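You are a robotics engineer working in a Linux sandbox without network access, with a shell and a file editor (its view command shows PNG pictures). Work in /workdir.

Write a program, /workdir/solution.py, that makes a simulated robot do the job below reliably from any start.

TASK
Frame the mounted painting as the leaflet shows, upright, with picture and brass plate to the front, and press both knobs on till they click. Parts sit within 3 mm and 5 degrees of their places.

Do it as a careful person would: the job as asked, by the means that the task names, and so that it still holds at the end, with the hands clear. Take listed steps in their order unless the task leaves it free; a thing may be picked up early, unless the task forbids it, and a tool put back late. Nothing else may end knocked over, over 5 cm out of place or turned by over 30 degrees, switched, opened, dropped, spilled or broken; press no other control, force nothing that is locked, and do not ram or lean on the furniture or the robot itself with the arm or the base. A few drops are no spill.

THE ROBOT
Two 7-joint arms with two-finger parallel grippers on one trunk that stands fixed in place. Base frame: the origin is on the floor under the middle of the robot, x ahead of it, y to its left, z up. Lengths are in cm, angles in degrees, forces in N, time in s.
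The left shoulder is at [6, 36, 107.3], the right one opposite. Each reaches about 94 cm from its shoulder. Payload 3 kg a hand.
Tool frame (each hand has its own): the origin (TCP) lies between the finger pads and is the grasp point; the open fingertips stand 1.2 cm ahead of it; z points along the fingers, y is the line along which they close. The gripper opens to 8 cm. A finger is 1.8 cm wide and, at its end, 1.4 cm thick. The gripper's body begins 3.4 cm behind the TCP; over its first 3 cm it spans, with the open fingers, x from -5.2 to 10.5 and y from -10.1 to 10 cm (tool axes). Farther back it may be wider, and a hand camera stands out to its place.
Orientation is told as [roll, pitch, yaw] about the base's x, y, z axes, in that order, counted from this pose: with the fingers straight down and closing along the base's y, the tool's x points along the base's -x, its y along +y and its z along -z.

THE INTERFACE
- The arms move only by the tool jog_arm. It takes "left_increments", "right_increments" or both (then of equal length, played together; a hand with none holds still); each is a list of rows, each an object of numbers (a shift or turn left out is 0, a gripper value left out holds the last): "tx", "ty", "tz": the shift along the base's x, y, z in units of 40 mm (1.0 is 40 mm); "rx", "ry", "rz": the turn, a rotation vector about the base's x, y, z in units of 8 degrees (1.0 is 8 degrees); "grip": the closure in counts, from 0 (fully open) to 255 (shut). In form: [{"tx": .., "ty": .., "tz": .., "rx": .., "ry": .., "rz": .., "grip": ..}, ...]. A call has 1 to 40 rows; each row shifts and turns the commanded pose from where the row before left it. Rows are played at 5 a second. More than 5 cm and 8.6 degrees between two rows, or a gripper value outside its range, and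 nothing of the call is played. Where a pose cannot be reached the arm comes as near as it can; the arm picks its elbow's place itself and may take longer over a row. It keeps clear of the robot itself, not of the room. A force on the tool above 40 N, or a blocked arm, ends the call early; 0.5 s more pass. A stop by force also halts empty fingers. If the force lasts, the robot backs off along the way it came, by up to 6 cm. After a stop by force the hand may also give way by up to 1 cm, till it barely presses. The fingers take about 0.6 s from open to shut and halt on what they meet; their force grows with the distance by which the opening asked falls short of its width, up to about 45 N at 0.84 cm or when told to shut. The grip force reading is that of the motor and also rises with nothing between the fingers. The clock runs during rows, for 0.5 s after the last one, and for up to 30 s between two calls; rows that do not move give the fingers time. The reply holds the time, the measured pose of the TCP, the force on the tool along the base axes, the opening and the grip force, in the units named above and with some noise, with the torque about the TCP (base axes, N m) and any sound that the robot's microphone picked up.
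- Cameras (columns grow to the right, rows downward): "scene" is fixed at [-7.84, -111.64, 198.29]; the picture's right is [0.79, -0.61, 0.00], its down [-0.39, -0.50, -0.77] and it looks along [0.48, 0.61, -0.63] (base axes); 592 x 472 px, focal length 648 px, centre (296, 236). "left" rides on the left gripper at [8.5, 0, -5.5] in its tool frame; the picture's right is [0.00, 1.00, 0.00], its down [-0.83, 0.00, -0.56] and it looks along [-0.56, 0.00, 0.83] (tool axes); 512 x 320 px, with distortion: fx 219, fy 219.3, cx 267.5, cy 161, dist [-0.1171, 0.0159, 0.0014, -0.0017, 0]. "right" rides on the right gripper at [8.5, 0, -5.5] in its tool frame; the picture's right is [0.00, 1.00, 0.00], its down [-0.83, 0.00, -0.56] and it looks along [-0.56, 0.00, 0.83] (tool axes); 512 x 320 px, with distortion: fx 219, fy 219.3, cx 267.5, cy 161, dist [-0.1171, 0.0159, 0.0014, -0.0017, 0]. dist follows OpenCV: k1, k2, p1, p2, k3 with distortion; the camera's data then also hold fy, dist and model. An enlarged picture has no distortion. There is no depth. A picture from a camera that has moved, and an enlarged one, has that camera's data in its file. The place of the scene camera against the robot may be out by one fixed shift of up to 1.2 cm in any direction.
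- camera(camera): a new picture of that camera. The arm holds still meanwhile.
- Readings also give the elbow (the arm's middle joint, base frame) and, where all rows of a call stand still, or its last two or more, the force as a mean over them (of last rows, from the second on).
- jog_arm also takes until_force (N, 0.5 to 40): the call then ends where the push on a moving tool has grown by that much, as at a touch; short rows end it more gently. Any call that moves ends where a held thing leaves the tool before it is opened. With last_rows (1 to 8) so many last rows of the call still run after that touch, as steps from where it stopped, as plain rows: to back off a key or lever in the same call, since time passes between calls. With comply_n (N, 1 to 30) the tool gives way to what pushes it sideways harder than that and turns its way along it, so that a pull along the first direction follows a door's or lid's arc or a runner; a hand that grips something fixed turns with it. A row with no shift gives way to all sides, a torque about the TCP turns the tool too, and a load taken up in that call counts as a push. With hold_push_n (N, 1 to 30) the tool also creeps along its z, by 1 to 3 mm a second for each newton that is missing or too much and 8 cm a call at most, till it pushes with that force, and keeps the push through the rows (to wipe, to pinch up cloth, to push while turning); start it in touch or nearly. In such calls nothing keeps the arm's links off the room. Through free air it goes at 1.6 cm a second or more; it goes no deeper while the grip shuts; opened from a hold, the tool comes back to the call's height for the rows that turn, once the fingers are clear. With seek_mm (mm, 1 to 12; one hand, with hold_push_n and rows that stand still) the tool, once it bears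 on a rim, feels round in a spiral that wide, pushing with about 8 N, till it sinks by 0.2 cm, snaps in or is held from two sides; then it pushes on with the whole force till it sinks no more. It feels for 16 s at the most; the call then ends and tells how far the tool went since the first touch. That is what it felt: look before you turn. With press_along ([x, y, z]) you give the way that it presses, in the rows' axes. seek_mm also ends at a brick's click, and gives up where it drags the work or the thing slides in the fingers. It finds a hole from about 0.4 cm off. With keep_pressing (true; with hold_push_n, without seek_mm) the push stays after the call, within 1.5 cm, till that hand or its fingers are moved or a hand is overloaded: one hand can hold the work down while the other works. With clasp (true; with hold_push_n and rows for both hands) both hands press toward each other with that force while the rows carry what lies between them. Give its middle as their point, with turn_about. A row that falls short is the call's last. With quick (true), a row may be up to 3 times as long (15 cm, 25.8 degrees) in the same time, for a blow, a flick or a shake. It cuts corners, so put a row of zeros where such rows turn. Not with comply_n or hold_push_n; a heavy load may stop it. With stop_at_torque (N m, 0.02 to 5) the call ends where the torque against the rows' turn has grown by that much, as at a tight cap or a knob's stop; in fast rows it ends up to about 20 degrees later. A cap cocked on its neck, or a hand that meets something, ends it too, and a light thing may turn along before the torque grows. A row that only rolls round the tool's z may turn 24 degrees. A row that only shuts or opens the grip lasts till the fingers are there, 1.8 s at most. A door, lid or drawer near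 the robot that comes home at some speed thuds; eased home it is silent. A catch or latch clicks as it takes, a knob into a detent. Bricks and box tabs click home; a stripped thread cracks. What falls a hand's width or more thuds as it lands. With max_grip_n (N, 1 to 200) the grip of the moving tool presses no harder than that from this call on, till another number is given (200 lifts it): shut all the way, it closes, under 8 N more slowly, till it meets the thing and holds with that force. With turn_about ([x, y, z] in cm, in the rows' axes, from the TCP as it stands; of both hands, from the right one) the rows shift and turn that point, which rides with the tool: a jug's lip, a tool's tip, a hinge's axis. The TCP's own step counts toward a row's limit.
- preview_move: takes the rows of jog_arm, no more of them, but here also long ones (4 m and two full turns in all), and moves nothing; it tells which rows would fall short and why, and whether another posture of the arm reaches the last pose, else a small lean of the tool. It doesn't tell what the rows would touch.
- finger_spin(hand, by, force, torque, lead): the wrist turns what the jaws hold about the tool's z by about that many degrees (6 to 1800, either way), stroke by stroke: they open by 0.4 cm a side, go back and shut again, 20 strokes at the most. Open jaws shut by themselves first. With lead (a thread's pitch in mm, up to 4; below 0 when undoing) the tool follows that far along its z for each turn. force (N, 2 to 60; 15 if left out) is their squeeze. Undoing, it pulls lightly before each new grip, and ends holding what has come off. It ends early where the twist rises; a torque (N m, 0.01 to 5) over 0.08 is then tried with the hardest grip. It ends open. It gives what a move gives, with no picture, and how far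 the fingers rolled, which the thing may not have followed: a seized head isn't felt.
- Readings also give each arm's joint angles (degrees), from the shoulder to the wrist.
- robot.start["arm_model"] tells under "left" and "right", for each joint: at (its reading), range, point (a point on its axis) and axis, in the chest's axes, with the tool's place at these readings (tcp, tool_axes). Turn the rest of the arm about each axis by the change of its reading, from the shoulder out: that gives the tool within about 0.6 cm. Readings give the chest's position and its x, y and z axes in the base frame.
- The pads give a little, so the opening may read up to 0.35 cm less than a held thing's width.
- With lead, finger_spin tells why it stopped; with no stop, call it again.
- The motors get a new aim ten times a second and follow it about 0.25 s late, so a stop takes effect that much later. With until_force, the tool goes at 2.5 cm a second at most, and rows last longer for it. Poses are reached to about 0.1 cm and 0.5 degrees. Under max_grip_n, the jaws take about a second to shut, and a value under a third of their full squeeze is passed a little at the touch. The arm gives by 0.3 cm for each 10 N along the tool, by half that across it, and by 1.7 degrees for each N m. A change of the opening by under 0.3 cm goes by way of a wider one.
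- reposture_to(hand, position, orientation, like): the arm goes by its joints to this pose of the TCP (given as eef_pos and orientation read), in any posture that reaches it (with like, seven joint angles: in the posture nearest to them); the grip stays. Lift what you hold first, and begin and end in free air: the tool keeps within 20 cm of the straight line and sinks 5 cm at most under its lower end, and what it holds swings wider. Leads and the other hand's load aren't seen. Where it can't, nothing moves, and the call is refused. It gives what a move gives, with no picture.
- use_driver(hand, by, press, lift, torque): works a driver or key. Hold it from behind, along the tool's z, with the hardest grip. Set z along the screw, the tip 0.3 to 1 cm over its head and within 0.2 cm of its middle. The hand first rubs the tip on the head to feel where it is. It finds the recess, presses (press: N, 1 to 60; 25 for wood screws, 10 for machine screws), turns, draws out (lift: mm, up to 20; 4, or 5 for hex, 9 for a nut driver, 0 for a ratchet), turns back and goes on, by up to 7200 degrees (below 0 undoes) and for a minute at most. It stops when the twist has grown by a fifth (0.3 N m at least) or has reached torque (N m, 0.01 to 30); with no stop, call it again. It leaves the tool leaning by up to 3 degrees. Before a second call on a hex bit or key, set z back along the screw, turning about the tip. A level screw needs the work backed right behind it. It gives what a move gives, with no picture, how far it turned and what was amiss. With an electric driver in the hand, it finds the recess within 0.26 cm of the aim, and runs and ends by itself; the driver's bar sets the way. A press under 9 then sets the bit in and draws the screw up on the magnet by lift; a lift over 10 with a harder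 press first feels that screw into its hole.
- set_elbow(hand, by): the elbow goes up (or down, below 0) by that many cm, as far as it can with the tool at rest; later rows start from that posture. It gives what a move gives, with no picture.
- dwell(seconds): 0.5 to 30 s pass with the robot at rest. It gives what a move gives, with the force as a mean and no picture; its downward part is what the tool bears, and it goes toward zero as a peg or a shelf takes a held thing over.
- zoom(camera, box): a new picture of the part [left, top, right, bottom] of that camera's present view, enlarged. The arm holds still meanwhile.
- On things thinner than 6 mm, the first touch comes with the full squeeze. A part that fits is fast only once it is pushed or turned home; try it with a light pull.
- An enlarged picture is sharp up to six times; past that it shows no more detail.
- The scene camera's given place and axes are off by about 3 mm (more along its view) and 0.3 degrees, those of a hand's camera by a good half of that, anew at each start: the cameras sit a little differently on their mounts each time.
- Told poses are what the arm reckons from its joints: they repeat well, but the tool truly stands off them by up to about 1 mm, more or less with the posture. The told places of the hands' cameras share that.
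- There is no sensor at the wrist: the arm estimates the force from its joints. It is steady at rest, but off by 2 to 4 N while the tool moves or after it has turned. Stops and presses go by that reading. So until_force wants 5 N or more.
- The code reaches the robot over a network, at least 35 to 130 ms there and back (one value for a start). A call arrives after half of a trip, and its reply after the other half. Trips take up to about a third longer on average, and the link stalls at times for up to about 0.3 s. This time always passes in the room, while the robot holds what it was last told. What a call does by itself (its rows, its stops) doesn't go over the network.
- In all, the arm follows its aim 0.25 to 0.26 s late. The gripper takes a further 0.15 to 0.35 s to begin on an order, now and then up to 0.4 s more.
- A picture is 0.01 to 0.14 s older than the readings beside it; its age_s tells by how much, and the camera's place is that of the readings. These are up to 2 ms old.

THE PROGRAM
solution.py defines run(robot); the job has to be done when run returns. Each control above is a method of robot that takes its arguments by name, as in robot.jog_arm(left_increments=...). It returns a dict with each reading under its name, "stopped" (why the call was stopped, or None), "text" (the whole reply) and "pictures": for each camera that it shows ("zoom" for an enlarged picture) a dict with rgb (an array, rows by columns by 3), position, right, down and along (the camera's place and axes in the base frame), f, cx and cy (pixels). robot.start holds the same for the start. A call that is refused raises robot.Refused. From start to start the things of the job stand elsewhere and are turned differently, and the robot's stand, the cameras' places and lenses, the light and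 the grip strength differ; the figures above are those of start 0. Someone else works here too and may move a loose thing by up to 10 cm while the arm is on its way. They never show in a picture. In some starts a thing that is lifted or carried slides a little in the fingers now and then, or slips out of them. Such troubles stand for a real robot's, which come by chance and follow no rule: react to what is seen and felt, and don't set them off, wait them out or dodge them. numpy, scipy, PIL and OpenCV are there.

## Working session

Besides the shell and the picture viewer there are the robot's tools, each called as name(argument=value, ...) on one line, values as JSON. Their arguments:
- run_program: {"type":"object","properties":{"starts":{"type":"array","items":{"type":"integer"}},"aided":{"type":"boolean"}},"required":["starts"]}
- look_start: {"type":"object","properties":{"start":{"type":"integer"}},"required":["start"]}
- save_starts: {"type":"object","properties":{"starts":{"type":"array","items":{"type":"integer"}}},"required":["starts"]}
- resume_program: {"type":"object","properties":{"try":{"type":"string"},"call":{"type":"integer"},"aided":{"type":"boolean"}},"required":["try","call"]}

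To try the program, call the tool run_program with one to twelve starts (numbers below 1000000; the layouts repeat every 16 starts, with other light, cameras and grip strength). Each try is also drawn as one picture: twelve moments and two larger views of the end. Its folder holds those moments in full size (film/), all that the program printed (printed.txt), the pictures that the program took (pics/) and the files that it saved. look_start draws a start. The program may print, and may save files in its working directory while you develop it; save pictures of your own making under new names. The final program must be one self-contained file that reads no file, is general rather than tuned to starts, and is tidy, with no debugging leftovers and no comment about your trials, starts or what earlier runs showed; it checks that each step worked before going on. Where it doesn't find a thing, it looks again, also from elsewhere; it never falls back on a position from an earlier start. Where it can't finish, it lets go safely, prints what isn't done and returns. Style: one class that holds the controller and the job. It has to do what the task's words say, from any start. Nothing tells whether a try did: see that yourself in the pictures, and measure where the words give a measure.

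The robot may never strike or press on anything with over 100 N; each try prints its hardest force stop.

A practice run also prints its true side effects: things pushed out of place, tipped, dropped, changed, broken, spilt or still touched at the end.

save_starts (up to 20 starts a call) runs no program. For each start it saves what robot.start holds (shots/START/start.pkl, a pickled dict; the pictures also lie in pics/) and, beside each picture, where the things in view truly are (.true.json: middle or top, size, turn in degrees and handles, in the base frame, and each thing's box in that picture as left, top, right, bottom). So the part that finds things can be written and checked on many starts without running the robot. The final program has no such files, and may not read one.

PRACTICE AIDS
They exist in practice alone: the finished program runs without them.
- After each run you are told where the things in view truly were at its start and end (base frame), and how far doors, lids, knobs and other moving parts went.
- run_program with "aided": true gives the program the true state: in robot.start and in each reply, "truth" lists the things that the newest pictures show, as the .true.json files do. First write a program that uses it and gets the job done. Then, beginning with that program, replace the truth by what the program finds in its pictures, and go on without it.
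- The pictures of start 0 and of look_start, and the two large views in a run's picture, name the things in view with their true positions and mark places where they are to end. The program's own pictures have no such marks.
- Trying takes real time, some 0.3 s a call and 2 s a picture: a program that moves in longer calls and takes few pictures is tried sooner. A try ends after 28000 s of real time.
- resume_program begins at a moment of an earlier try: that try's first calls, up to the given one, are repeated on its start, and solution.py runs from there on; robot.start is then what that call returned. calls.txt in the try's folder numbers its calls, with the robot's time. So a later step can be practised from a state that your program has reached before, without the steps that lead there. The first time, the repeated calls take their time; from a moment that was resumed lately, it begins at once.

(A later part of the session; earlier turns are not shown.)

run_program(starts=[48,49,50,51,59,60,61,62])

```text
start 48: the program ran to its end; ended at 995 s after 646 calls; force stops 0; side effects: none; picture: runs/020_start48/film.png
truly, at the start (base frame, cm): frame plinth middle [83.1, -18.1, 76.2], turned -72.0 degrees; grooved post middle [82.2, -0.5, 76.6], turned -97.0 degrees; grooved post middle [75.9, -32.7, 76.6], turned -90.0 degrees; clear pane middle [68.7, -47.7, 84.5], turned -103.0 degrees; window mount middle [74.9, 18.5, 84.5], turned -85.0 degrees; mounted painting middle [84.6, -40.3, 84.5], turned -90.0 degrees; backing board middle [89.9, 10.3, 84.5], turned -100.0 degrees; top rail middle [61.5, -14.6, 75.7], turned -101.0 degrees; brass knob middle [68.2, -11.0, 76.1], turned -82.0 degrees; brass knob middle [72.3, -21.7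, 76.1], turned -74.0 degrees; slotted block middle [74.7, 18.5, 76.3], turned -85.0 degrees; slotted block middle [68.9, -47.7, 76.3], turned -103.0 degrees
truly, at the end (base frame, cm): frame plinth middle [64.8, -6.8, 76.2], turned -91.0 degrees; grooved post middle [64.9, 0.2, 86.6], turned -91.0 degrees; grooved post middle [64.7, -13.7, 86.6], turned 89.0 degrees; clear pane middle [63.8, -6.7, 86.3], turned -91.0 degrees; window mount middle [64.4, -6.7, 86.3], turned -91.0 degrees; mounted painting middle [65.1, -6.8, 86.3], turned -91.0 degrees; backing board middle [65.7, -6.8, 86.3], turned -91.0 degrees; top rail middle [64.8, -6.8, 96.0], turned -91.0 degrees; brass knob middle [64.9, 0.2, 97.8], turned 28.0 degrees; brass knob middle [64.7, -13.7, 97.8], turned 12.0 degrees
[73 142s] TROUBLE the fingers missed the rail ['place_plinth', 'park', 'park', 'pick', 'grip', 'grip']
[306 512s] TROUBLE the right arm was stopped on its way ['install', 'install', 'present', 'fetch', 'make_way', 'slide_aside', 'slide_aside', 'grip', 'grip', 're
 undone []

start 49: the program ran to its end; ended at 756 s after 419 calls; force stops 0; side effects: fr post1 is still touched; picture: runs/020_start49/film.png
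truly, at the start (base frame, cm): frame plinth middle [77.9, -19.0, 76.2], turned -92.0 degrees; grooved post middle [70.6, 2.7, 76.6], turned -117.0 degrees; grooved post middle [71.7, -36.6, 76.6], turned -98.0 degrees; clear pane middle [76.4, -55.0, 84.5], turned -93.0 degrees; window mount middle [72.0, 16.9, 84.5], turned -65.0 degrees; mounted painting middle [91.5, -26.3, 84.5], turned -99.0 degrees; backing board middle [86.8, 10.1, 84.5], turned -97.0 degrees; top rail middle [62.9, -14.8, 75.7], turned -94.0 degrees; brass knob middle [68.3, -11.7, 76.1], turned -103.0 degrees; brass knob middle [69.9, -17.0, 76.1], turned -98.0 degrees; slotted block middle [71.8, 16.8, 76.3], turned -65.0 degrees; slotted block middle [86.6, 10.1, 76.3], turned -97.0 degrees
truly, at the end (base frame, cm): frame plinth middle [64.3, -6.2, 76.2], turned -91.0 degrees; grooved post middle [64.3, 0.7, 86.6], turned -91.0 degrees; grooved post middle [64.1, -13.0, 91.2], turned 90.0 degrees; clear pane middle [76.4, -55.0, 84.5], turned -93.0 degrees; window mount middle [72.0, 16.9, 84.5], turned -65.0 degrees; mounted painting middle [91.5, -26.3, 84.5], turned -99.0 degrees; backing board middle [86.8, 10.1, 84.5], turned -97.0 degrees; top rail middle [64.0, -50.1, 75.7], turned -97.0 degrees; brass knob middle [70.0, -32.0, 76.1], turned -104.0 degrees; brass knob middle [68.0, -66.1, 76.1], turned -99.0 degrees; slotted block middle [91.4, -26.2, 76.3], turned -99.0 degrees; slotted block middle [71.8, 16.8, 76.3], turned -65.0 degrees; slotted block middle [86.6, 10.1, 76.3], turned -97.0 degrees
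[74 152s] TROUBLE the rail slipped out of the right hand ['place_plinth', 'park', 'park', 'pick', 'glide', 'check_loads']
[136 261s] TROUBLE the post slipped out of the left hand ['place_plinth', 'park', 'park', 'pick', 'glide', 'check_loads']
[248 460s] TROUBLE the post slipped out of the left hand ['install', 'install', 'present', 'fetch', 'pick', 'glide', 'check_loads']
[340 619s] NOTE ['heard: thud']
[341 620s] TROUBLE the post slipped out of the right hand ['install', 'install', 'present', 'fetch', 'hand_over', 'meet', 'travel', 'check_loads']
[402 730s] TROUBLE the right arm was stopped on its way ['install', 'install', 'present', 'look_at', 'travel']
[417 756s] TROUBLE the right arm was stopped on its way ['install', 'install', 'present', 'look_at', 'travel']
 undone ['post', 'board', 'painting', 'mount', 'pane', 'rail', 'knob', 'knob']

start 50: the program ran to its end; ended at 831 s after 550 calls; force stops 0; side effects: none; picture: runs/020_start50/film.png
truly, at the start (base frame, cm): frame plinth middle [80.0, -16.7, 76.2], turned -103.0 degrees; grooved post middle [76.3, -1.7, 76.6], turned -88.0 degrees; grooved post middle [77.9, -33.1, 76.6], turned -97.0 degrees; clear pane middle [67.9, -46.3, 84.5], turned -112.0 degrees; window mount middle [67.1, 13.9, 84.5], turned -93.0 degrees; mounted painting middle [84.1, -45.2, 84.5], turned -67.0 degrees; backing board middle [87.5, 6.7, 84.5], turned -96.0 degrees; top rail middle [60.4, -17.6, 75.7], turned -104.0 degrees; brass knob middle [70.6, -6.9, 76.1], turned -87.0 degrees; brass knob middle [67.7, -12.8, 76.1], turned -61.0 degrees; slotted block middle [68.1, -46.3, 76.3], turned -112.0 degrees; slotted block middle [66.9, 13.9, 76.3], turned -93.0 degrees; slotted block middle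 [84.0, -45.3, 76.3], turned -67.0 degrees
truly, at the end (base frame, cm): frame plinth middle [64.8, -6.4, 76.2], turned -91.0 degrees; grooved post middle [64.7, -13.4, 86.6], turned 89.0 degrees; grooved post middle [64.9, 0.5, 86.6], turned -90.0 degrees; clear pane middle [63.8, -6.4, 86.3], turned -91.0 degrees; window mount middle [64.5, -6.4, 86.3], turned -91.0 degrees; mounted painting middle [65.2, -6.4, 86.3], turned -91.0 degrees; backing board middle [65.8, -6.4, 86.3], turned -91.0 degrees; top rail middle [64.8, -6.5, 96.0], turned -91.0 degrees; brass knob middle [64.7, -13.4, 97.8], turned 1.0 degrees; brass knob middle [64.9, 0.5, 97.8], turned 38.0 degrees
[286 464s]    m0286_050_board_best 1.05 [-0.89  0.   -0.19 -0.01 -3.09  0.  ] NOTE slid
[286 464s] NOTE wedged
 undone []

start 51: the program ran to its end; ended at 1318 s after 869 calls; force stops 0; side effects: none; picture: runs/020_start51/film.png
truly, at the start (base frame, cm): frame plinth middle [81.8, -17.7, 76.2], turned -105.0 degrees; grooved post middle [70.9, 2.6, 76.6], turned -87.0 degrees; grooved post middle [76.2, -32.9, 76.6], turned -91.0 degrees; clear pane middle [65.6, -41.2, 84.5], turned -128.0 degrees; window mount middle [75.7, 13.2, 84.5], turned -84.0 degrees; mounted painting middle [84.7, -45.2, 84.5], turned -120.0 degrees; backing board middle [88.5, 6.1, 84.5], turned -76.0 degrees; top rail middle [63.8, -17.1, 75.7], turned -94.0 degrees; brass knob middle [70.5, -14.0, 76.1], turned -78.0 degrees; brass knob middle [72.0, -24.3, 76.1], turned -93.0 degrees; slotted block middle [65.7, -41.2, 76.3], turned -128.0 degrees; slotted block middle [75.6, 13.2, 76.3], turned -84.0 degrees; slotted block middle [84.6, -45.1, 76.3], turned -120.0 degrees
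truly, at the end (base frame, cm): frame plinth middle [64.3, -6.3, 76.2], turned -90.0 degrees; grooved post middle [64.4, 0.7, 86.6], turned -90.0 degrees; grooved post middle [64.3, -13.2, 86.6], turned 90.0 degrees; clear pane middle [63.4, -6.3, 86.3], turned -90.0 degrees; window mount middle [64.1, -6.3, 86.3], turned -90.0 degrees; mounted painting middle [64.7, -6.2, 86.3], turned -90.0 degrees; backing board middle [65.3, -6.2, 86.3], turned -90.0 degrees; top rail middle [64.3, -6.3, 96.0], turned -90.0 degrees; brass knob middle [64.3, -13.2, 97.8], turned 10.0 degrees; brass knob middle [64.4, 0.6, 97.8], turned 15.0 degrees
[236 411s] TROUBLE the post slipped out of the right hand ['install', 'install', 'present', 'fetch', 'hand_over', 'meet', 'travel', 'check_loads']
[428 701s]    m0428_075_mount_best 0.99 [-0.09 -0.    1.86  0.    0.05  0.  ] NOTE slid
[465 762s]    m0465_087_pane_best 1.01 [-0.35 -0.01  1.04  0.01  0.22  0.  ] NOTE slid
[478 777s]    m0478_091_pane_best 0.96 [ 0.06 -0.   -1.98  0.   -0.07 -0.  ] NOTE slid
[489 790s]    m0489_096_pane_best 0.88 [ 0.12 -0.   -1.89  0.    0.23 -0.  ] NOTE slid
[503 806s]    m0503_101_pane_best 0.83 [ 0.08 -0.   -1.58  0.   -0.07 -0.  ] NOTE slid
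[519 828s] NOTE wedged
[520 832s] TROUBLE the pane jams in its grooves ['install', 'install', 'push_home']
[539 863s]    m0539_110_pane_best 0.63 [-0.45  0.    2.33 -0.    0.58 -0.  ] NOTE slid
[560 898s]    m0560_112_pane_best 0.94 [ 0.15  0.01  0.88 -0.01  0.24  0.02] NOTE slid
[591 939s]    m0591_118_pane_best 0.95 [-0.05 -0.   -1.78  0.    0.13 -0.  ] NOTE slid
[603 953s]    m0603_123_pane_best 0.9 [ 0.03 -0.   -2.12  0.   -0.15 -0.  ] NOTE slid
[620 971s]    m0620_128_pane_best 0.9 [-0.01 -0.   -2.11  0.    0.01 -0.  ] NOTE slid
[638 991s]    m0638_133_pane_best 0.81 [-0.09  0.   -1.6   0.   -1.48 -0.  ] NOTE slid
[651 1008s] NOTE wedged
[652 1012s] TROUBLE the pane jams in its grooves ['install', 'install', 'push_home']
[670 1040s]    m0670_142_pane_best 0.82 [ 0.01 -0.    2.82  0.   -0.33 -0.  ] NOTE slid
[688 1065s]    m0688_144_pane_best 1.0 [-2.5  -0.01  0.03  0.01  0.54  0.01] NOTE slid
[720 1109s]    m0720_150_pane_best 0.93 [ 0.42 -0.   -1.62  0.01  0.05 -0.  ] NOTE slid
[735 1126s]    m0735_155_pane_best 0.98 [ 0.45 -0.   -1.85  0.   -0.08 -0.  ] NOTE slid
 undone []

start 59: the program ran to its end; ended at 897 s after 561 calls; force stops 0; side effects: none; picture: runs/020_start59/film.png
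truly, at the start (base frame, cm): frame plinth middle [78.0, -14.3, 76.2], turned -94.0 degrees; grooved post middle [75.9, -0.7, 76.6], turned -90.0 degrees; grooved post middle [69.2, -33.6, 76.6], turned -89.0 degrees; clear pane middle [68.8, -49.5, 84.5], turned -111.0 degrees; window mount middle [74.1, 17.2, 84.5], turned -104.0 degrees; mounted painting middle [88.2, -43.5, 84.5], turned -80.0 degrees; backing board middle [87.6, 6.6, 84.5], turned -74.0 degrees; top rail middle [62.8, -15.3, 75.7], turned -98.0 degrees; brass knob middle [69.7, -8.6, 76.1], turned -77.0 degrees; brass knob middle [68.7, -17.1, 76.1], turned -101.0 degrees; slotted block middle [69.0, -49.5, 76.3], turned -111.0 degrees; slotted block middle [74.0, 17.2, 76.3], turned -104.0 degrees; slotted block middle [88.0, -43.5, 76.3], turned -80.0 degrees; slotted block middle [87.5, 6.6, 76.3], turned -74.0 degrees
truly, at the end (base frame, cm): frame plinth middle [64.2, -6.2, 76.2], turned -90.0 degrees; grooved post middle [64.2, 0.7, 86.6], turned -90.0 degrees; grooved post middle [64.2, -13.2, 86.6], turned 90.0 degrees; clear pane middle [63.2, -6.2, 86.3], turned -90.0 degrees; window mount middle [63.9, -6.2, 86.3], turned -90.0 degrees; mounted painting middle [64.6, -6.2, 86.3], turned -90.0 degrees; backing board middle [65.2, -6.2, 86.3], turned -90.0 degrees; top rail middle [64.2, -6.3, 96.0], turned -90.0 degrees; brass knob middle [64.2, -13.2, 97.8], turned -63.0 degrees; brass knob middle [64.2, 0.7, 97.8], turned -12.0 degrees
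[242 420s] TROUBLE the right arm was stopped on its way ['install', 'install', 'present', 'look_at', 'travel']
[257 447s] TROUBLE the right arm was stopped on its way ['install', 'install', 'present', 'look_at', 'travel']
 undone []

start 60: the program ran to its end; ended at 932 s after 598 calls; force stops 0; side effects: none; picture: runs/020_start60/film.png
truly, at the start (base frame, cm): frame plinth middle [79.6, -15.2, 76.2], turned -99.0 degrees; grooved post middle [68.3, 1.8, 76.6], turned -75.0 degrees; grooved post middle [69.4, -29.8, 76.6], turned -91.0 degrees; clear pane middle [68.1, -43.0, 84.5], turned -116.0 degrees; window mount middle [78.0, 17.4, 84.5], turned -81.0 degrees; mounted painting middle [85.7, -42.2, 84.5], turned -72.0 degrees; backing board middle [90.2, 9.2, 84.5], turned -73.0 degrees; top rail middle [60.6, -12.9, 75.7], turned -90.0 degrees; brass knob middle [66.8, -9.2, 76.1], turned -91.0 degrees; brass knob middle [70.8, -11.4, 76.1], turned -83.0 degrees; slotted block middle [68.3, -43.1, 76.3], turned -116.0 degrees; slotted block middle [77.8, 17.3, 76.3], turned -81.0 degrees
truly, at the end (base frame, cm): frame plinth middle [64.2, -6.2, 76.2], turned -88.0 degrees; grooved post middle [64.0, 0.7, 86.6], turned -88.0 degrees; grooved post middle [64.4, -13.2, 86.6], turned 92.0 degrees; clear pane middle [63.2, -6.2, 86.3], turned -88.0 degrees; window mount middle [63.9, -6.3, 86.3], turned -88.0 degrees; mounted painting middle [64.5, -6.2, 86.3], turned -88.0 degrees; backing board middle [65.2, -6.2, 86.3], turned -88.0 degrees; top rail middle [64.2, -6.2, 96.0], turned -89.0 degrees; brass knob middle [64.0, 0.7, 97.8], turned -179.0 degrees; brass knob middle [64.4, -13.2, 97.8], turned 44.0 degrees
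[179 328s] TROUBLE the right arm was stopped on its way ['install', 'install', 'present', 'fetch', 'hand_over', 'travel']
[218 386s]    m0218_029_post_best 0.99 [ 0.74  0.    0.15 -0.    2.71  0.  ] NOTE slid
[350 585s]    m0350_059_painting_best 1.08 [ 0.3  -0.01  1.09  0.01  0.03  0.  ] NOTE slid
 undone []

start 61: the program ran to its end; ended at 894 s after 586 calls; force stops 0; side effects: none; picture: runs/020_start61/film.png
truly, at the start (base frame, cm): frame plinth middle [82.6, -18.5, 76.2], turned -87.0 degrees; grooved post middle [67.8, 0.1, 76.6], turned -88.0 degrees; grooved post middle [75.9, -32.7, 76.6], turned -90.0 degrees; clear pane middle [76.5, -42.7, 84.5], turned -69.0 degrees; window mount middle [71.0, 17.9, 84.5], turned -128.0 degrees; mounted painting middle [87.4, -41.6, 84.5], turned -112.0 degrees; backing board middle [83.7, 10.2, 84.5], turned -88.0 degrees; top rail middle [61.7, -17.3, 75.7], turned -104.0 degrees; brass knob middle [72.3, -10.8, 76.1], turned -98.0 degrees; brass knob middle [70.9, -24.9, 76.1], turned -121.0 degrees; slotted block middle [70.9, 18.0, 76.3], turned -128.0 degrees; slotted block middle [83.5, 10.2, 76.3], turned -88.0 degrees
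truly, at the end (base frame, cm): frame plinth middle [64.2, -6.2, 76.2], turned -91.0 degrees; grooved post middle [64.3, 0.7, 86.6], turned -91.0 degrees; grooved post middle [64.2, -13.1, 86.6], turned 89.0 degrees; clear pane middle [63.2, -6.2, 86.3], turned -90.0 degrees; window mount middle [63.9, -6.2, 86.3], turned -90.0 degrees; mounted painting middle [64.6, -6.2, 86.3], turned -90.0 degrees; backing board middle [65.2, -6.2, 86.3], turned -91.0 degrees; top rail middle [64.2, -6.2, 96.0], turned -91.0 degrees; brass knob middle [64.3, 0.7, 97.8], turned -71.0 degrees; brass knob middle [64.2, -13.1, 97.8], turned -152.0 degrees
[244 409s] TROUBLE the right arm was stopped on its way ['install', 'install', 'present', 'look_at', 'travel']
[259 435s] TROUBLE the right arm was stopped on its way ['install', 'install', 'present', 'look_at', 'travel']
[272 455s] TROUBLE the right arm was stopped on its way ['install', 'install', 'present', 'look_at', 'travel']
 undone []

start 62: the program ran to its end; ended at 954 s after 591 calls; force stops 0; side effects: none; picture: runs/020_start62/film.png
truly, at the start (base frame, cm): frame plinth middle [83.1, -14.8, 76.2], turned -107.0 degrees; grooved post middle [74.9, -0.7, 76.6], turned -90.0 degrees; grooved post middle [71.5, -32.1, 76.6], turned -104.0 degrees; clear pane middle [70.2, -43.4, 84.5], turned -60.0 degrees; window mount middle [70.4, 11.2, 84.5], turned -68.0 degrees; mounted painting middle [94.5, -41.1, 84.5], turned -85.0 degrees; backing board middle [83.4, 6.7, 84.5], turned -66.0 degrees; top rail middle [60.6, -17.0, 75.7], turned -84.0 degrees; brass knob middle [66.3, -10.8, 76.1], turned -87.0 degrees; brass knob middle [69.8, -23.6, 76.1], turned -58.0 degrees; slotted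 block middle [70.2, 11.1, 76.3], turned -68.0 degrees; slotted block middle [70.4, -43.3, 76.3], turned -60.0 degrees; slotted block middle [83.3, 6.7, 76.3], turned -66.0 degrees
truly, at the end (base frame, cm): frame plinth middle [63.4, -6.3, 76.2], turned -92.0 degrees; grooved post middle [63.7, 0.7, 86.6], turned -92.0 degrees; grooved post middle [63.2, -13.2, 86.6], turned 88.0 degrees; clear pane middle [62.5, -6.2, 86.3], turned -92.0 degrees; window mount middle [63.2, -6.2, 86.3], turned -92.0 degrees; mounted painting middle [63.8, -6.3, 86.3], turned -92.0 degrees; backing board middle [64.4, -6.3, 86.3], turned -92.0 degrees; top rail middle [63.4, -6.2, 96.0], turned -92.0 degrees; brass knob middle [63.7, 0.7, 97.8], turned -161.0 degrees; brass knob middle [63.2, -13.2, 97.8], turned -63.0 degrees
[230 408s] NOTE ['heard: thud']
[231 409s] TROUBLE the post slipped out of the right hand ['install', 'install', 'present', 'fetch', 'hand_over', 'meet', 'travel', 'check_loads']
 undone []
```

```bash
cd /workdir/dev; for s in 48 49 59 60 61; do echo == $s; grep -B3 "was stopped" ../runs/020_start$s/log.txt | cut -c1-330; done
```

```text
== 48
[305 509s]   grip mount left (0, 0) [ 0.   0.  15.9] 0.1
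[305 509s] REFUSED reposture_to it found no way there; nothing moved
[306 512s]     jog right {} [50.05, -17.2, 105.6] F [0.1, -0.3, -3.0] w 7.95 ['right hand out of reach, approached as far as the arm can: row 7 (row 7: the arm would meet the other arm; sho']
[306 512s] TROUBLE the right arm was stopped on its way ['install', 'install', 'present', 'fetch', 'make_way', 'slide_aside', 'slide_aside', 'grip', 'grip', 'rest', 'travel']
== 49
[394 715s] hold left post at [ 0.   -0.03 17.47] z [ 0.  0. -1.] w 3.16 tool [ 74.52   8.19 108.59] q [ -13.   37.   37.   78.   24.   65. -170.]
[401 727s] REFUSED reposture_to it found no way there; nothing moved
[402 730s]     jog right {} [48.89, -22.45, 115.76] F [-4.3, -3.6, 0.1] w 4.66 ['right hand out of reach, approached as far as the arm can: row 11 (row 11: the arm would meet the other arm; s']
[402 730s] TROUBLE the right arm was stopped on its way ['install', 'install', 'present', 'look_at', 'travel']
--
[416 751s] === install post
[416 751s] REFUSED reposture_to it found no way there; nothing moved
[417 756s]     jog right {} [51.03, -23.91, 112.9] F [-4.0, -2.8, -1.2] w 7.96 ['right hand out of reach, approached as far as the arm can: row 12 (row 12: the arm would meet the other arm; s']
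[417 756s] TROUBLE the right arm was stopped on its way ['install', 'install', 'present', 'look_at', 'travel']
== 59
[234 404s] hold left post at [ 0.    0.05 17.5 ] z [-0.  0. -1.] w 3.17 tool [ 73.18   6.33 109.14] q [   3.   31.   18.   79.   26.   65. -162.]
[241 416s] REFUSED reposture_to it found no way there; nothing moved
[242 420s]     jog right {} [48.59, -22.18, 115.74] F [-0.2, -0.5, 1.4] w 4.64 ['right hand out of reach, approached as far as the arm can: row 11 (row 11: the arm would meet the other arm; s']
[242 420s] TROUBLE the right arm was stopped on its way ['install', 'install', 'present', 'look_at', 'travel']
--
[256 443s] === install post
[256 443s] REFUSED reposture_to it found no way there; nothing moved
[257 447s]     jog right {} [48.62, -22.23, 115.73] F [-0.5, 0.2, 1.1] w 7.96 ['right hand out of reach, approached as far as the arm can: row 11 (row 11: the arm would meet the other arm; s']
[257 447s] TROUBLE the right arm was stopped on its way ['install', 'install', 'present', 'look_at', 'travel']
== 60
[177 325s]   ribbing (np.float64(-1.0), np.float64(0.417798024703309))
[178 327s] REFUSED reposture_to it found no way there; nothing moved
[179 328s]     jog right {} [48.42, -5.13, 113.58] F [0.4, -1.8, -1.1] w 5.7 ['right hand out of reach, approached as far as the arm can: row 2 (row 2: the arm would meet the other arm; sho']
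[179 328s] TROUBLE the right arm was stopped on its way ['install', 'install', 'present', 'fetch', 'hand_over', 'travel']
== 61
[237 394s] hold left post at [ 0.    0.09 17.43] z [ 0. -0. -1.] w 3.18 tool [ 75.56   2.77 112.53] q [   4.   35.   20.   71.   30.   64. -179.]
[243 405s] REFUSED reposture_to it found no way there; nothing moved
[244 409s]     jog right {} [48.81, -22.14, 115.74] F [0.9, 0.4, 0.0] w 4.65 ['right hand out of reach, approached as far as the arm can: row 11 (row 11: the arm would meet the other arm; s']
[244 409s] TROUBLE the right arm was stopped on its way ['install', 'install', 'present', 'look_at', 'travel']
--
[258 431s] === install post
[258 431s] REFUSED reposture_to it found no way there; nothing moved
[259 435s]     jog right {} [48.8, -22.19, 115.69] F [-0.4, 1.8, 1.6] w 7.98 ['right hand out of reach, approached as far as the arm can: row 11 (row 11: the arm would meet the other arm; s']
[259 435s] TROUBLE the right arm was stopped on its way ['install', 'install', 'present', 'look_at', 'travel']
--
[271 451s] === install post
[271 451s] REFUSED reposture_to it found no way there; nothing moved
[272 455s]     jog right {} [48.72, -22.14, 115.72] F [0.6, 1.2, -0.9] w 7.98 ['right hand out of reach, approached as far as the arm can: row 11 (row 11: the arm would meet the other arm; s']
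[272 455s] TROUBLE the right arm was stopped on its way ['install', 'install', 'present', 'look_at', 'travel']
```

```bash
cd /workdir/dev; sed -n 1,470p ctl.py
```

```text
# ---------------------------------------------------------------- grasps

def top_grasp(height, yaw, lean=0.0):
    """The tool from above in a part's axes; at yaw +-90 the fingers close along the part's x."""
    return shift(0, 0, height) @ turn(X, lean) @ turn(Z, yaw) @ DOWN


def seating_grasps(kind):
    """Grasps with which a part can be put in its place, each with a penalty."""
    if kind == "knob":
        return [(top_grasp(1.55, yaw), 0.0) for yaw in range(0, 360, 30)]
    if kind == "rail":
        return [(top_grasp(1.5, yaw), 0.0) for yaw in (90, -90)]
    height, offsets = (POST_HEIGHT - 0.6, [0]) if kind == "post" else (SHEET_HEIGHT - 1.9, [0, 3, -3])
    return [(shift(0, y, 0) @ top_grasp(height, yaw, lean), abs(lean) / 8 + abs(y) / 4)
            for y in offsets for yaw in (90, -90) for lean in (0, 12, -12)]


def leaning_grasps(kind):
    """Grasps on a standing knob or a flat rail that keep the hand off what stands beside it."""
    if kind == "knob":
        return [(top_grasp(1.8, yaw) @ turn(Y, lean), 2.0) for yaw in range(0, 360, 30) for lean in (25, -25)]
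    if kind == "rail":
        return [(shift(0, y, 0) @ top_grasp(1.7, yaw, lean), 1.5 + abs(y) / 4 + abs(lean) / 20)
                for y in (0, 4, -4) for yaw in (90, -90) for lean in (0, 20, -20)]
    return []


def side_grasps(kind):
    """Grasps that leave the top of a part free for the other hand."""
    if kind == "post":
        return [(shift(0, 0, z) @ turn(Z, face) @ top_grasp(0, yaw, 90 + lean) @ shift(0, 0, -0.45),
                 abs(z - 8.5) / 4 + abs(lean) / 25)
                for z in (1.5, 3.5, 5.5, 7, 8.5, 10.5, 12.5) for face in (0, 90, 180, 270)
                for yaw in (90, -90) for lean in (0, 15, -15, 30, -30)]
    if kind == "rail":
        return [(shift(0, y, RAIL_HEIGHT / 2) @ turn(Y, face) @ top_grasp(0.8, yaw), 0.0)
                for y in (7.8, -7.8) for face in (90, -90) for yaw in (90, -90)]
    if kind in GROOVE_X:
        return [(shift(0, side * (SHEET_WIDTH / 2 - 1.4), 0) @ top_grasp(z, yaw, -side * lean), abs(z - 9) / 8)
                for side in (1, -1) for z in (6, 9, 12, 15) for yaw in (90, -90) for lean in (30, 45, 60, 75, 90)]
    return []


def tumbling_grasps(knob):
    """Grasps on a knob that lies or stands on its head.

    With a leaning one, leaning the other way turns its head up; an upright one only moves it to where there is room.
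    """
    head = knob.pose[:3, 2]
    yaws = range(0, 360, 30) if head[2] < -0.7 else [np.degrees(np.arctan2(head[1], head[0]))]
    ways = [(0.5, 0.76, 24, 180, 0), (0.55, 0.85, 48, 0, 0)] + [(0, 0.5, 0, roll, 6) for roll in (0, 180)]
    return [(inverse(knob.pose) @ placed(*middle_of(knob), yaw) @ shift(ahead, 0, above) @ turn(Y, lean)
             @ turn(Z, roll) @ DOWN, penalty) for yaw in yaws for ahead, above, lean, roll, penalty in ways]


def approaches(kind):
    """How the open fingers may come to a part: twist, tilt, spare opening, and the risk in that."""
    if kind in GROOVE_X:
        return [(0, tilt, 3.0 if tilt < 30 else 4.0, tilt / 12) for tilt in range(0, 43, 6)]
    twists, tilts = (0,) if kind == "knob" else (0, 12, -12), (0,) if kind == "rail" else (0, 10, -10)
    return [(twist, tilt, spare, abs(twist) / 8 + abs(tilt) / 4 + 0.8 * (spare < 2))
            for twist in twists for tilt in tilts for spare in (1.0, 2.0)]


def about(point, spin):
    return shift(point) @ spin @ shift(-np.asarray(point, float))


def sliding_way(start, end):
    """Poses that take a sheet with its block across the table: it turns, slides face first and turns again."""
    step, spin = difference(start, end)
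    swing = 0.0
    if np.linalg.norm(step) > 0.8:
        swing = (np.degrees(np.arctan2(step[1], step[0])) - yaw_of(start) - spin[2] / 2 + 90) % 180 - 90 + spin[2] / 2
    turned = start @ turn(Z, swing)
    return [start @ turn(Z, swing / 2), turned, shift(step / 2) @ turned, shift(step) @ turned, end]


def grasp_width(kind, grasp):
    return 2.2 if kind == "knob" else 2 * float(np.abs(grasp[:3, 1]) @ SHAPES[kind].boxes[0][1])


def pinched(kind, grasp):
    """The grasp after the flat pads have squared and centred the part."""
    axis = unit(grasp[:3, 1] * [1, 1, 0]) if kind == "knob" else np.round(grasp[:3, 1])
    exact = shift(grasp[:3, 3] - axis * (axis @ (grasp[:3, 3] - SHAPES[kind].boxes[0][0][:3, 3])))
    exact[:3, :3] = Rotation.align_vectors([axis], [grasp[:3, 1]])[0].as_matrix() @ grasp[:3, :3]
    return squared(exact)


def leaving_room(kind, grasps, others):
    """Those of the grasps beside which a second hand can take the part with one of the others."""
    def hand(grasp):
        return moved(grasp, PALM + finger_boxes(grasp_width(kind, grasp) + 2.5))

    if not others:
        return []
    second = np.array([stacked(hand(other))[0] for other, _ in others])
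    halves = stacked(hand(others[0][0]))[1]
    return [(grasp, penalty) for grasp, penalty in grasps if clearance(second, halves, hand(grasp)).max() > 2.0]


REST = {hand: placed(46, 40 * SIDE[hand], 120) @ DOWN for hand in HANDS}
JOINT_LEVER = np.radians([75, 75, 45, 55, 25, 35, 15])
ON_TABLE = np.array([0.5, 0.5, 0, 0, 0, 4])
ON_ITS_SIDE = np.array([0.5, 0.5, 0.03, 4, 4, 15])
IN_SLOT = np.array([0.5, 0.5, 0, 0, 1, 4])
BETWEEN_PADS = np.array([0.5, 0.01, 0.5, 0.03, 4, 0.03])
IN_SOCKET = np.array([0.03, 0.03, 0, 2, 0.2, 1.5])
MOVABLE = ("post", "rail", "knob", *GROOVE_X)
STANDING = np.array([0.2, 0.2, 0.05, 0.1, 0.1, 1])
SEATED = np.array([0.03, 0.03, 0.5, 0.1, 0.1, 0.1])
PUSH = {"post": 22, "rail": 14, "knob": 32}
TUMBLE = 72
ARM_SLACK = 0.12


class Framer:
    """Controls the robot and does the job. A step that goes wrong raises RuntimeError."""

    def __init__(self, robot):
        self.robot, self.reading = robot, robot.start
        self.chain = {hand: arm_chain(robot.start, hand) for hand in HANDS}
        self.lens = {hand: robot.start["pictures"][hand] for hand in HANDS}
        self.mount = {hand: camera_mount(robot.start, hand) for hand in HANDS}
        self.table_low, self.table_high = np.array([54.0, -95, 70]), np.array([125.0, 43, 75])
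        self.table_tint = {}
        self.parts, self.unknown = [], []
        self.bound = {}
        self.random = np.random.default_rng(0)
        self.clicked, self.variety = False, 0.0

    # ------------------------------------------------------------ state

    def send(self, control, **arguments):
        reply = getattr(self.robot, control)(**arguments)
        if "left_eef_pos" in reply:
            self.reading = reply
            self.clicked |= bool(re.search("heard:.*(snap|click)", reply["text"]))
            for part in self.parts:
                if part.holder:
                    part.pose = self.tool(part.holder) @ part.in_hand
        return reply

    def tool(self, hand):
        return tool_pose(self.reading[f"{hand}_eef_pos"], self.reading[f"{hand}_orientation"])

    def angles(self, hand):
        return np.array(self.reading[f"{hand}_joint angles"])

    def opening(self, hand):
        return self.reading[f"{hand}_grip_width"]

    def load(self, hand):
        return next((part for part in self.parts if part.holder == hand), None)

    def held(self):
        return [part for part in self.parts if part.holder]

    def all_of(self, *kinds):
        return [part for part in self.parts if part.kind in kinds]

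    def but(self, group):
        return [part for part in self.parts if not any(part is member for member in group)]

    @property
    def plinth(self):
        return self.all_of("plinth")[0]

    @property
    def frame(self):
        return [self.plinth] + [part for part in self.parts if part.seat is not None]

    def hand_boxes(self, hand, opening=None, loaded=True):
        """The boxes of a hand, and of what it holds, in the tool's axes."""
        boxes = PALM + finger_boxes(self.opening(hand) if opening is None else opening)
        part = self.load(hand)
        return boxes + moved(part.in_hand, SHAPES[part.kind].boxes) if part and loaded else boxes

    def whole_arm(self, hand, angles=None, opening=None):
        angles = self.angles(hand) if angles is None else angles
        poses, halves = arm_boxes(self.chain[hand], angles, self.hand_boxes(hand, opening, loaded=False))
        return list(zip(poses[0], halves))

    def obstacles(self, hand, ignore=(), other_arm=True):
        parts = [part for part in self.but(ignore) if part.holder != hand]
        fixed = [box(self.table_low, self.table_high), SHOULDER[OTHER[hand]]] + TRUNK + self.unknown
        return fixed + boxes_of(parts) + (self.whole_arm(OTHER[hand]) if other_arm else [])

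    def check_loads(self):
        for hand in HANDS:
            part = self.load(hand)
            if part and self.opening(hand) < 0.2 * part.width:
                part.holder, self.parts = None, self.but([part])
                self.set_opening(hand, 2)
                raise RuntimeError(f"the {part.kind} slipped out of the {hand} hand")

    # ------------------------------------------------------------ planning

    def plans(self, hand, routes, carried, obstacles, penalty=0.0, margin=0.15, most=120):
        """Some of the routes (lists of tool poses) that the arm can follow freely, the cheapest first."""
        routes = np.array(routes)
        if not len(routes):
            return []
        penalty = self.random.uniform(0, self.variety, len(routes)) + penalty
        flange = routes[:, :, :3, 3] - FLANGE * routes[:, :, :3, 2] - self.chain[hand].points[0]
        along = (flange * routes[:, :, :3, 2]).sum(-1)
        across = np.sqrt(np.maximum((flange ** 2).sum(-1) - along ** 2, 0))
        index = np.nonzero(np.hypot(along, across - WRIST_OFFSET).max(1) < ARM_LENGTH)[0]
        index = index[np.argsort(penalty[index], kind="stable")]
        free = []
        for first in range(0, len(index), most):
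            batch = index[first:first + most]
            room = box_clearance(routes[batch].reshape(-1, 4, 4), carried, obstacles)
            free += list(batch[room.reshape(len(batch), -1).min(1) > margin])
            if len(free) >= most or free and first + most >= len(index):
                found, free = self.follow(hand, routes, free, carried, obstacles, penalty, margin), []
                if found:
                    return found
        return []

    def follow(self, hand, routes, index, carried, obstacles, penalty, margin):
        """Works out the arm's postures along the chosen routes, and keeps those in which it is free."""
        chain = self.chain[hand]
        seeds = [self.angles(hand)] + [np.r_[EASY_POSTURE[:6], roll] for roll in (-140, -45, 50)]
        angles, index, steps = np.tile(seeds, (len(index), 1)), np.repeat(index, len(seeds)), []
        for k in range(routes.shape[1]):
            angles, reached = solve_postures(chain, routes[index, k], angles, *((12, 0.0) if k else ()))
            index, angles, steps = index[reached], angles[reached], [s[reached] for s in steps + [angles]]
            if not len(index):
                return []
        steps = np.stack(steps, 1)
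        poses, halves = arm_boxes(chain, steps.reshape(-1, 7), carried)
        links = len(chain.links)
        room = np.minimum(clearance(poses[:, :links], halves[:links], obstacles) - 0.5,
                          clearance(poses[:, links:links + len(PALM)], halves[links:links + len(PALM)], obstacles))
        room = room.reshape(len(index), -1).min(1)
        travel = np.abs(steps[:, -1] - self.angles(hand)).max(1) / 300
        cost = penalty[index] + posture_cost(chain, steps).max(1) + 1.2 * np.maximum(1.5 - room, 0) + travel
        found = {}
        for i in np.argsort(cost):
            if room[i] > margin:
                found.setdefault(index[i], SimpleNamespace(hand=hand, index=index[i], route=routes[index[i]],
                                                           angles=steps[i], cost=cost[i]))
        return list(found.values())

    def joint_path(self, hand, goal):
        """Postures from the present one to the goal, joined by free straight lines."""
        chain, start = self.chain[hand], self.angles(hand)
        carried, obstacles, part = self.hand_boxes(hand), self.obstacles(hand), self.load(hand)

        def room(angles):
            poses, halves = arm_boxes(chain, angles, carried)
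            least = clearance(poses, halves, obstacles, 3.0)
            if part:
                least = np.minimum(least, poses[:, -len(SHAPES[part.kind].boxes), 0, 3] - self.table_low[0])
            return least

        ends = np.minimum(room(np.array([start, goal])), 2.0) - 0.15

        def advance(a, b):
            """How far the arm gets on the straight line from posture a to b, and whether it arrives."""
            line = np.linspace(a, b, int(np.abs(b - a) @ JOINT_LEVER / 2.5) + 2)
            need = np.minimum(ends[0] + 0.04 * np.abs(line - start) @ JOINT_LEVER,
                              ends[1] + 0.04 * np.abs(line - goal) @ JOINT_LEVER)
            blocked = np.nonzero(room(line) < np.minimum(need, 1.8))[0]
            return (line[max(blocked[0] - 2, 0)], False) if len(blocked) else (b, True)

        def grow(tree, target):
            branch = min(tree, key=lambda branch: np.linalg.norm((branch[-1] - target) * JOINT_LEVER))
            reached, arrived = advance(branch[-1], target)
            tree.append(branch + [reached])
            return arrived

        if advance(start, goal)[1]:
            return [goal]
        tools = forward(chain, [start, goal])[:, 6] @ chain.tool
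        lifts = np.array([shift(x, y * SIDE[hand], z) for x, y in ((0, 0), (-6, 0), (0, 15)) for z in (8, 16, 24, 0)])
        raised = solve_postures(chain, (lifts @ tools[:, None]).reshape(-1, 4, 4),
                                np.repeat([start, goal], len(lifts), 0), 15, 0.0)[0].reshape(2, -1, 7)
        trees = [[start]], [[goal]]
        for k in range(500):
            this, pick = k % 2, k // 2
            if pick < len(lifts):
                target = raised[this, pick]
            else:
                share, (a, b) = self.random.uniform(), self.random.integers(len(lifts), size=2)
                target = raised[0, a] * share + raised[1, b] * (1 - share)
                target += self.random.normal(0, [7, 7, 7, 7, 14, 14, 20]) * (1 + k / 150)
            grow(trees[this], np.clip(target, chain.limits[:, 0] + 9, chain.limits[:, 1] - 9))
            if grow(trees[1 - this], trees[this][-1][-1]):
                corners, path = trees[0][-1] + trees[1][-1][-2::-1], [start]
                while len(corners) > 1:
                    corners = corners[next((i for i in range(len(corners) - 1, 1, -1) if advance(corners[0], corners[i])[1]), 1):]
                    path.append(corners[0])
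                return path[1:]
        raise RuntimeError(f"the {hand} arm finds no free way")

    # ------------------------------------------------------------ moving

    def travel(self, hand, goal):
        """Brings an arm through free air into a posture."""
        chain, start = self.chain[hand], self.angles(hand)
        if np.abs(goal - start).max() < 1:
            return
        for corner in self.joint_path(hand, goal):
            pieces = int((np.abs(corner - start) / [40, 30, 40, 40, 60, 50, 90]).max()) + 1
            for angles in np.linspace(start, corner, pieces + 1)[1:]:
                way = forward(chain, np.linspace(self.angles(hand), angles, 5)[1:])[:, 6] @ chain.tool
                turns = Rotation.from_matrix((way[-1] @ inverse(DOWN))[:3, :3]).as_euler("xyz", degrees=True)
                try:
                    reply = self.send("reposture_to", hand=hand, position=way[-1][:3, 3].tolist(),
                                      orientation=turns.tolist(), like=angles.tolist())
                except self.robot.Refused:
                    reply = self.glide(hand, *way)
                self.check_loads()
                if reply["stopped"] or distance(self.tool(hand), way[-1])[0] > 1.0:
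                    raise RuntimeError(f"the {hand} arm was stopped on its way")
            start = corner

    def glide(self, hand, *poses, step=2.0, hold=0, **options):
        """Moves the tool along straight lines through the poses."""
        rows, here = [], self.tool(hand)
        for pose in poses:
            offset, spin = difference(here, pose)
            count = int(max(np.linalg.norm(offset) / step, np.linalg.norm(spin) / min(3 * step, 7))) + 1
            values = np.r_[offset / 4, spin / 8] / count
            rows += [dict(zip(("tx", "ty", "tz", "rx", "ry", "rz"), values.tolist()))] * count
            here = pose
        rows += [{"tx": 0.0}] * hold
        for first in range(0, len(rows), 40):
            reply = self.send("jog_arm", **{f"{hand}_increments": rows[first:first + 40]}, **options)
            if reply["stopped"]:
                break
        self.check_loads()
        return reply

    def nudge(self, hand, offset, **options):
        return self.glide(hand, shift(np.array(offset, float)) @ self.tool(hand), **options)

    def set_opening(self, hand, width):
        if width == 0 or abs(width - self.opening(hand)) > 0.3:
            self.send("jog_arm", **{f"{hand}_increments": [{"grip": int(round(255 * (1 - min(width, 8) / 8)))}]})

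    def settle(self, hand, goal, tip, tolerance=0.03):
        """Moves the tool to the goal and, sinking a little, works off the joints' play at a point in its axes."""
        self.glide(hand, goal, step=1.0, hold=1)
        if distance(self.tool(hand), goal)[1] > 0.45:
            self.glide(hand, goal, hold=1)
        for k in range(7):
            miss = (apply(goal, tip) - apply(self.tool(hand), tip)) * [1, 1, 0]
            if k and np.abs(miss).max() < tolerance:
                break
            self.nudge(hand, 0.7 * miss - (0.04 if k else 0.15) * Z, hold=1)

    def rest(self, hand):
        if self.load(hand) is None and distance(self.tool(hand), REST[hand])[0] > 2:
            self.travel(hand, solve_postures(self.chain[hand], REST[hand][None], [np.r_[EASY_POSTURE[:6], 0]])[0][0])

    # ------------------------------------------------------------ looking

    def look_at(self, hand, points, toward, reach, spread=20.0, subject=(), extra=()):
        """Brings a hand's camera where it sees the points from about the given direction."""
        centre, toward = points.mean(0), unit(np.array(toward, float))
        across = unit(np.cross(toward, X if abs(toward[0]) < 0.7 else Z))
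        blocking = boxes_of([p for p in self.but(subject) if p.kind != "pane"]) + self.whole_arm(OTHER[hand])
        poses, penalty = [], []
        for off, around in [(0, 0)] + list(itertools.product((spread / 2, spread), range(0, 360, 60))):
            way = apply(turn(toward, around) @ turn(across, off), toward)
            for scale in (1.0, 1.25):
                eye = shift(centre + way * reach * scale)
                sideways = unit(np.cross(way, np.cross(across, way)))
                eye[:3, :3] = np.c_[sideways, np.cross(-way, sideways), -way]
                unseen = hidden(eye[:3, 3], points, blocking).mean()
                for roll in range(0, 360, 30):
                    camera = eye @ turn(Z, roll) @ turn(X, -11)
                    local = apply(inverse(camera), points)
                    spot = local[:, :2] / np.maximum(local[:, 2:], 0.1)
                    outside = ((np.abs(spot[:, 0]) > 1.1) | (spot[:, 1] < -0.72) | (spot[:, 1] > 0.25)).mean()
                    poses.append(camera @ inverse(self.mount[hand]))
                    penalty.append(off / spread + 3 * (scale - 1) + 6 * unseen + 4 * outside + self.random.uniform(0, 0.3))
        found = self.plans(hand, np.array(poses)[:, None], self.hand_boxes(hand, 8), self.obstacles(hand) + list(extra),
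                           penalty, margin=2.0, most=150)
        if not found:
            if spread > 50:
                raise RuntimeError(f"the {hand} camera finds no place to look from")
            return self.look_at(hand, points, toward, 1.1 * reach, spread + 16, subject, extra)
        self.travel(hand, found[0].angles[0])
        self.set_opening(hand, 8)

    def photo(self, hand, points=None, border=1.0):
        """An enlarged picture of the points, or of all that the hand's camera sees."""
        lens = self.lens[hand]
        size = np.array(lens["rgb"].shape[1::-1], float)
        low, high = np.zeros(2), size
        if points is not None:
            local = apply(inverse(self.tool(hand) @ self.mount[hand]), points)
            local[:, 2] = np.maximum(local[:, 2], 0.6 * np.linalg.norm(local[:, :2], axis=1))
            matrix = np.array([[lens["f"], 0, lens["cx"]], [0, lens["f"], lens["cy"]], [0, 0, 1]])
            pixels = cv2.projectPoints(local, np.zeros(3), np.zeros(3), matrix, np.array(lens["dist"], float))[0][:, 0]
            pad = border * lens["f"] / local[:, 2:]
            low, high = np.clip((pixels - pad).min(0), 0, size), np.clip((pixels + pad).max(0), 0, size)
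            half = np.maximum((high - low) / 2, size / 12)
            middle = np.clip((low + high) / 2, half, size - half)
            low, high = middle - half, middle + half
        reply = self.send("zoom", camera=hand, box=np.r_[low, high].round().astype(int).tolist())
        robot = moved(self.tool(hand), finger_boxes(self.opening(hand)) + PALM[:2]) + self.whole_arm(OTHER[hand])
        return make_view(hand, reply["pictures"]["zoom"], self.tool(hand) @ self.mount[hand], robot)

    def measure(self, views, bodies, view_slack=0.0, **options):
        return fit(views, bodies, self.but([part for body in bodies for part in body[0]]), view_slack, **options)

    def group_of(self, part):
        """The parts that stand or lie together with this one."""
        return self.frame if part.kind == "plinth" else [part] + ([part.block] if part.block else [])

    def body(self, part):
        """A part on the table as a body for fitting."""
        if part.block:
            return self.group_of(part), part.pose, IN_SLOT
        return self.group_of(part), shift(middle_of(part)), ON_TABLE

    def misfit(self, group, views):
        """The area by which the outline of a group on the table differs from what the pictures show."""
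        middle, half = boxes_of([group[0].block or group[0]])[0]
        reach = np.linalg.norm(half) + 2
        spots = lattice(shift(*middle[:2, 3], self.table_high[2]), (reach, reach, 0), 0.4).reshape(-1, 3)
        outside = (np.abs(apply(inverse(middle), spots + 0.6 * Z)) - half).max(1)
        on_table = ((spots[:, :2] > self.table_low[:2] + 2.2) & (spots[:, :2] < self.table_high[:2] - 2.2)).all(1)
        inner, around = spots[outside < -0.35] + 0.6 * Z, spots[(outside < 1.6) & on_table]
        if not len(inner) or not len(around):
            return 0.0
        wrong = []
        for view in views:
            bare = self.mask(view)
            missing, inside = look_up(view, bare, inner)
            if inside.mean() > 0.3:
                inside &= ~hidden(view.pose[:3, 3], inner, boxes_of(self.all_of(*GROOVE_X)), 0.15)
                clear, shown = look_up(view, bare, around)
                shown &= ~hidden(view.pose[:3, 3], around, boxes_of(self.but(group) + group) + view.robot, 0.45)
                wrong.append(0.16 * (missing[inside].sum() + (1 - clear[shown]).sum()))
        return float(np.median(wrong)) if wrong else 99.0

    def match(self, part, views, reach=1.5, swing=9):
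        """Fits a part on the table to the pictures; returns how well it fits, from 0 to 1."""
        group, spot = self.group_of(part), shift(middle_of(part))
        motions = plane_motions(spot, reach, 0.25, swing, 1.5)
        move_group(group, likely_motions(views, group, self.but(group), motions, 0.15)[0])
        share, count = self.measure(views, [self.body(part)])[0]
        return share * min(1, count / 20) / (1 + (self.misfit(group, views) / 1.5) ** 2)

    def match_knob(self, knob, views, reach):
        """Like match, for a knob that may stand, lie on its side or stand on its head."""
        spot, trials = shift(*middle_of(knob)[:2], self.table_high[2]), []
        for rest, _ in resting_poses("knob"):
            lying = abs(rest[2, 2]) < 0.5
            for yaw in range(0, 360, 30 if lying else 360):
                knob.pose = spot @ turn(Z, yaw) @ rest
                move_group([knob], likely_motions(views, [knob], self.but([knob]), plane_motions(spot, reach, 0.2, 0, 1), 0.15)[0])
                share, count = self.measure(views, [([knob], shift(middle_of(knob)), ON_ITS_SIDE if lying else ON_TABLE)])[0]
                quality = share * min(1, count / 15) / (1 + self.misfit([knob], views) ** 2)
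                quality *= min(1, 2 * self.colour_share(views, "brass", lattice(shift(middle_of(knob)), [0.4] * 3, 0.2)))
                trials.append((quality + 0.06 * (rest[2, 2] > 0.5), knob.pose))
                if quality > 0.9 and rest[2, 2] > 0.5:
                    return quality
        quality, knob.pose = max(trials, key=lambda trial: trial[0])
        return quality
```

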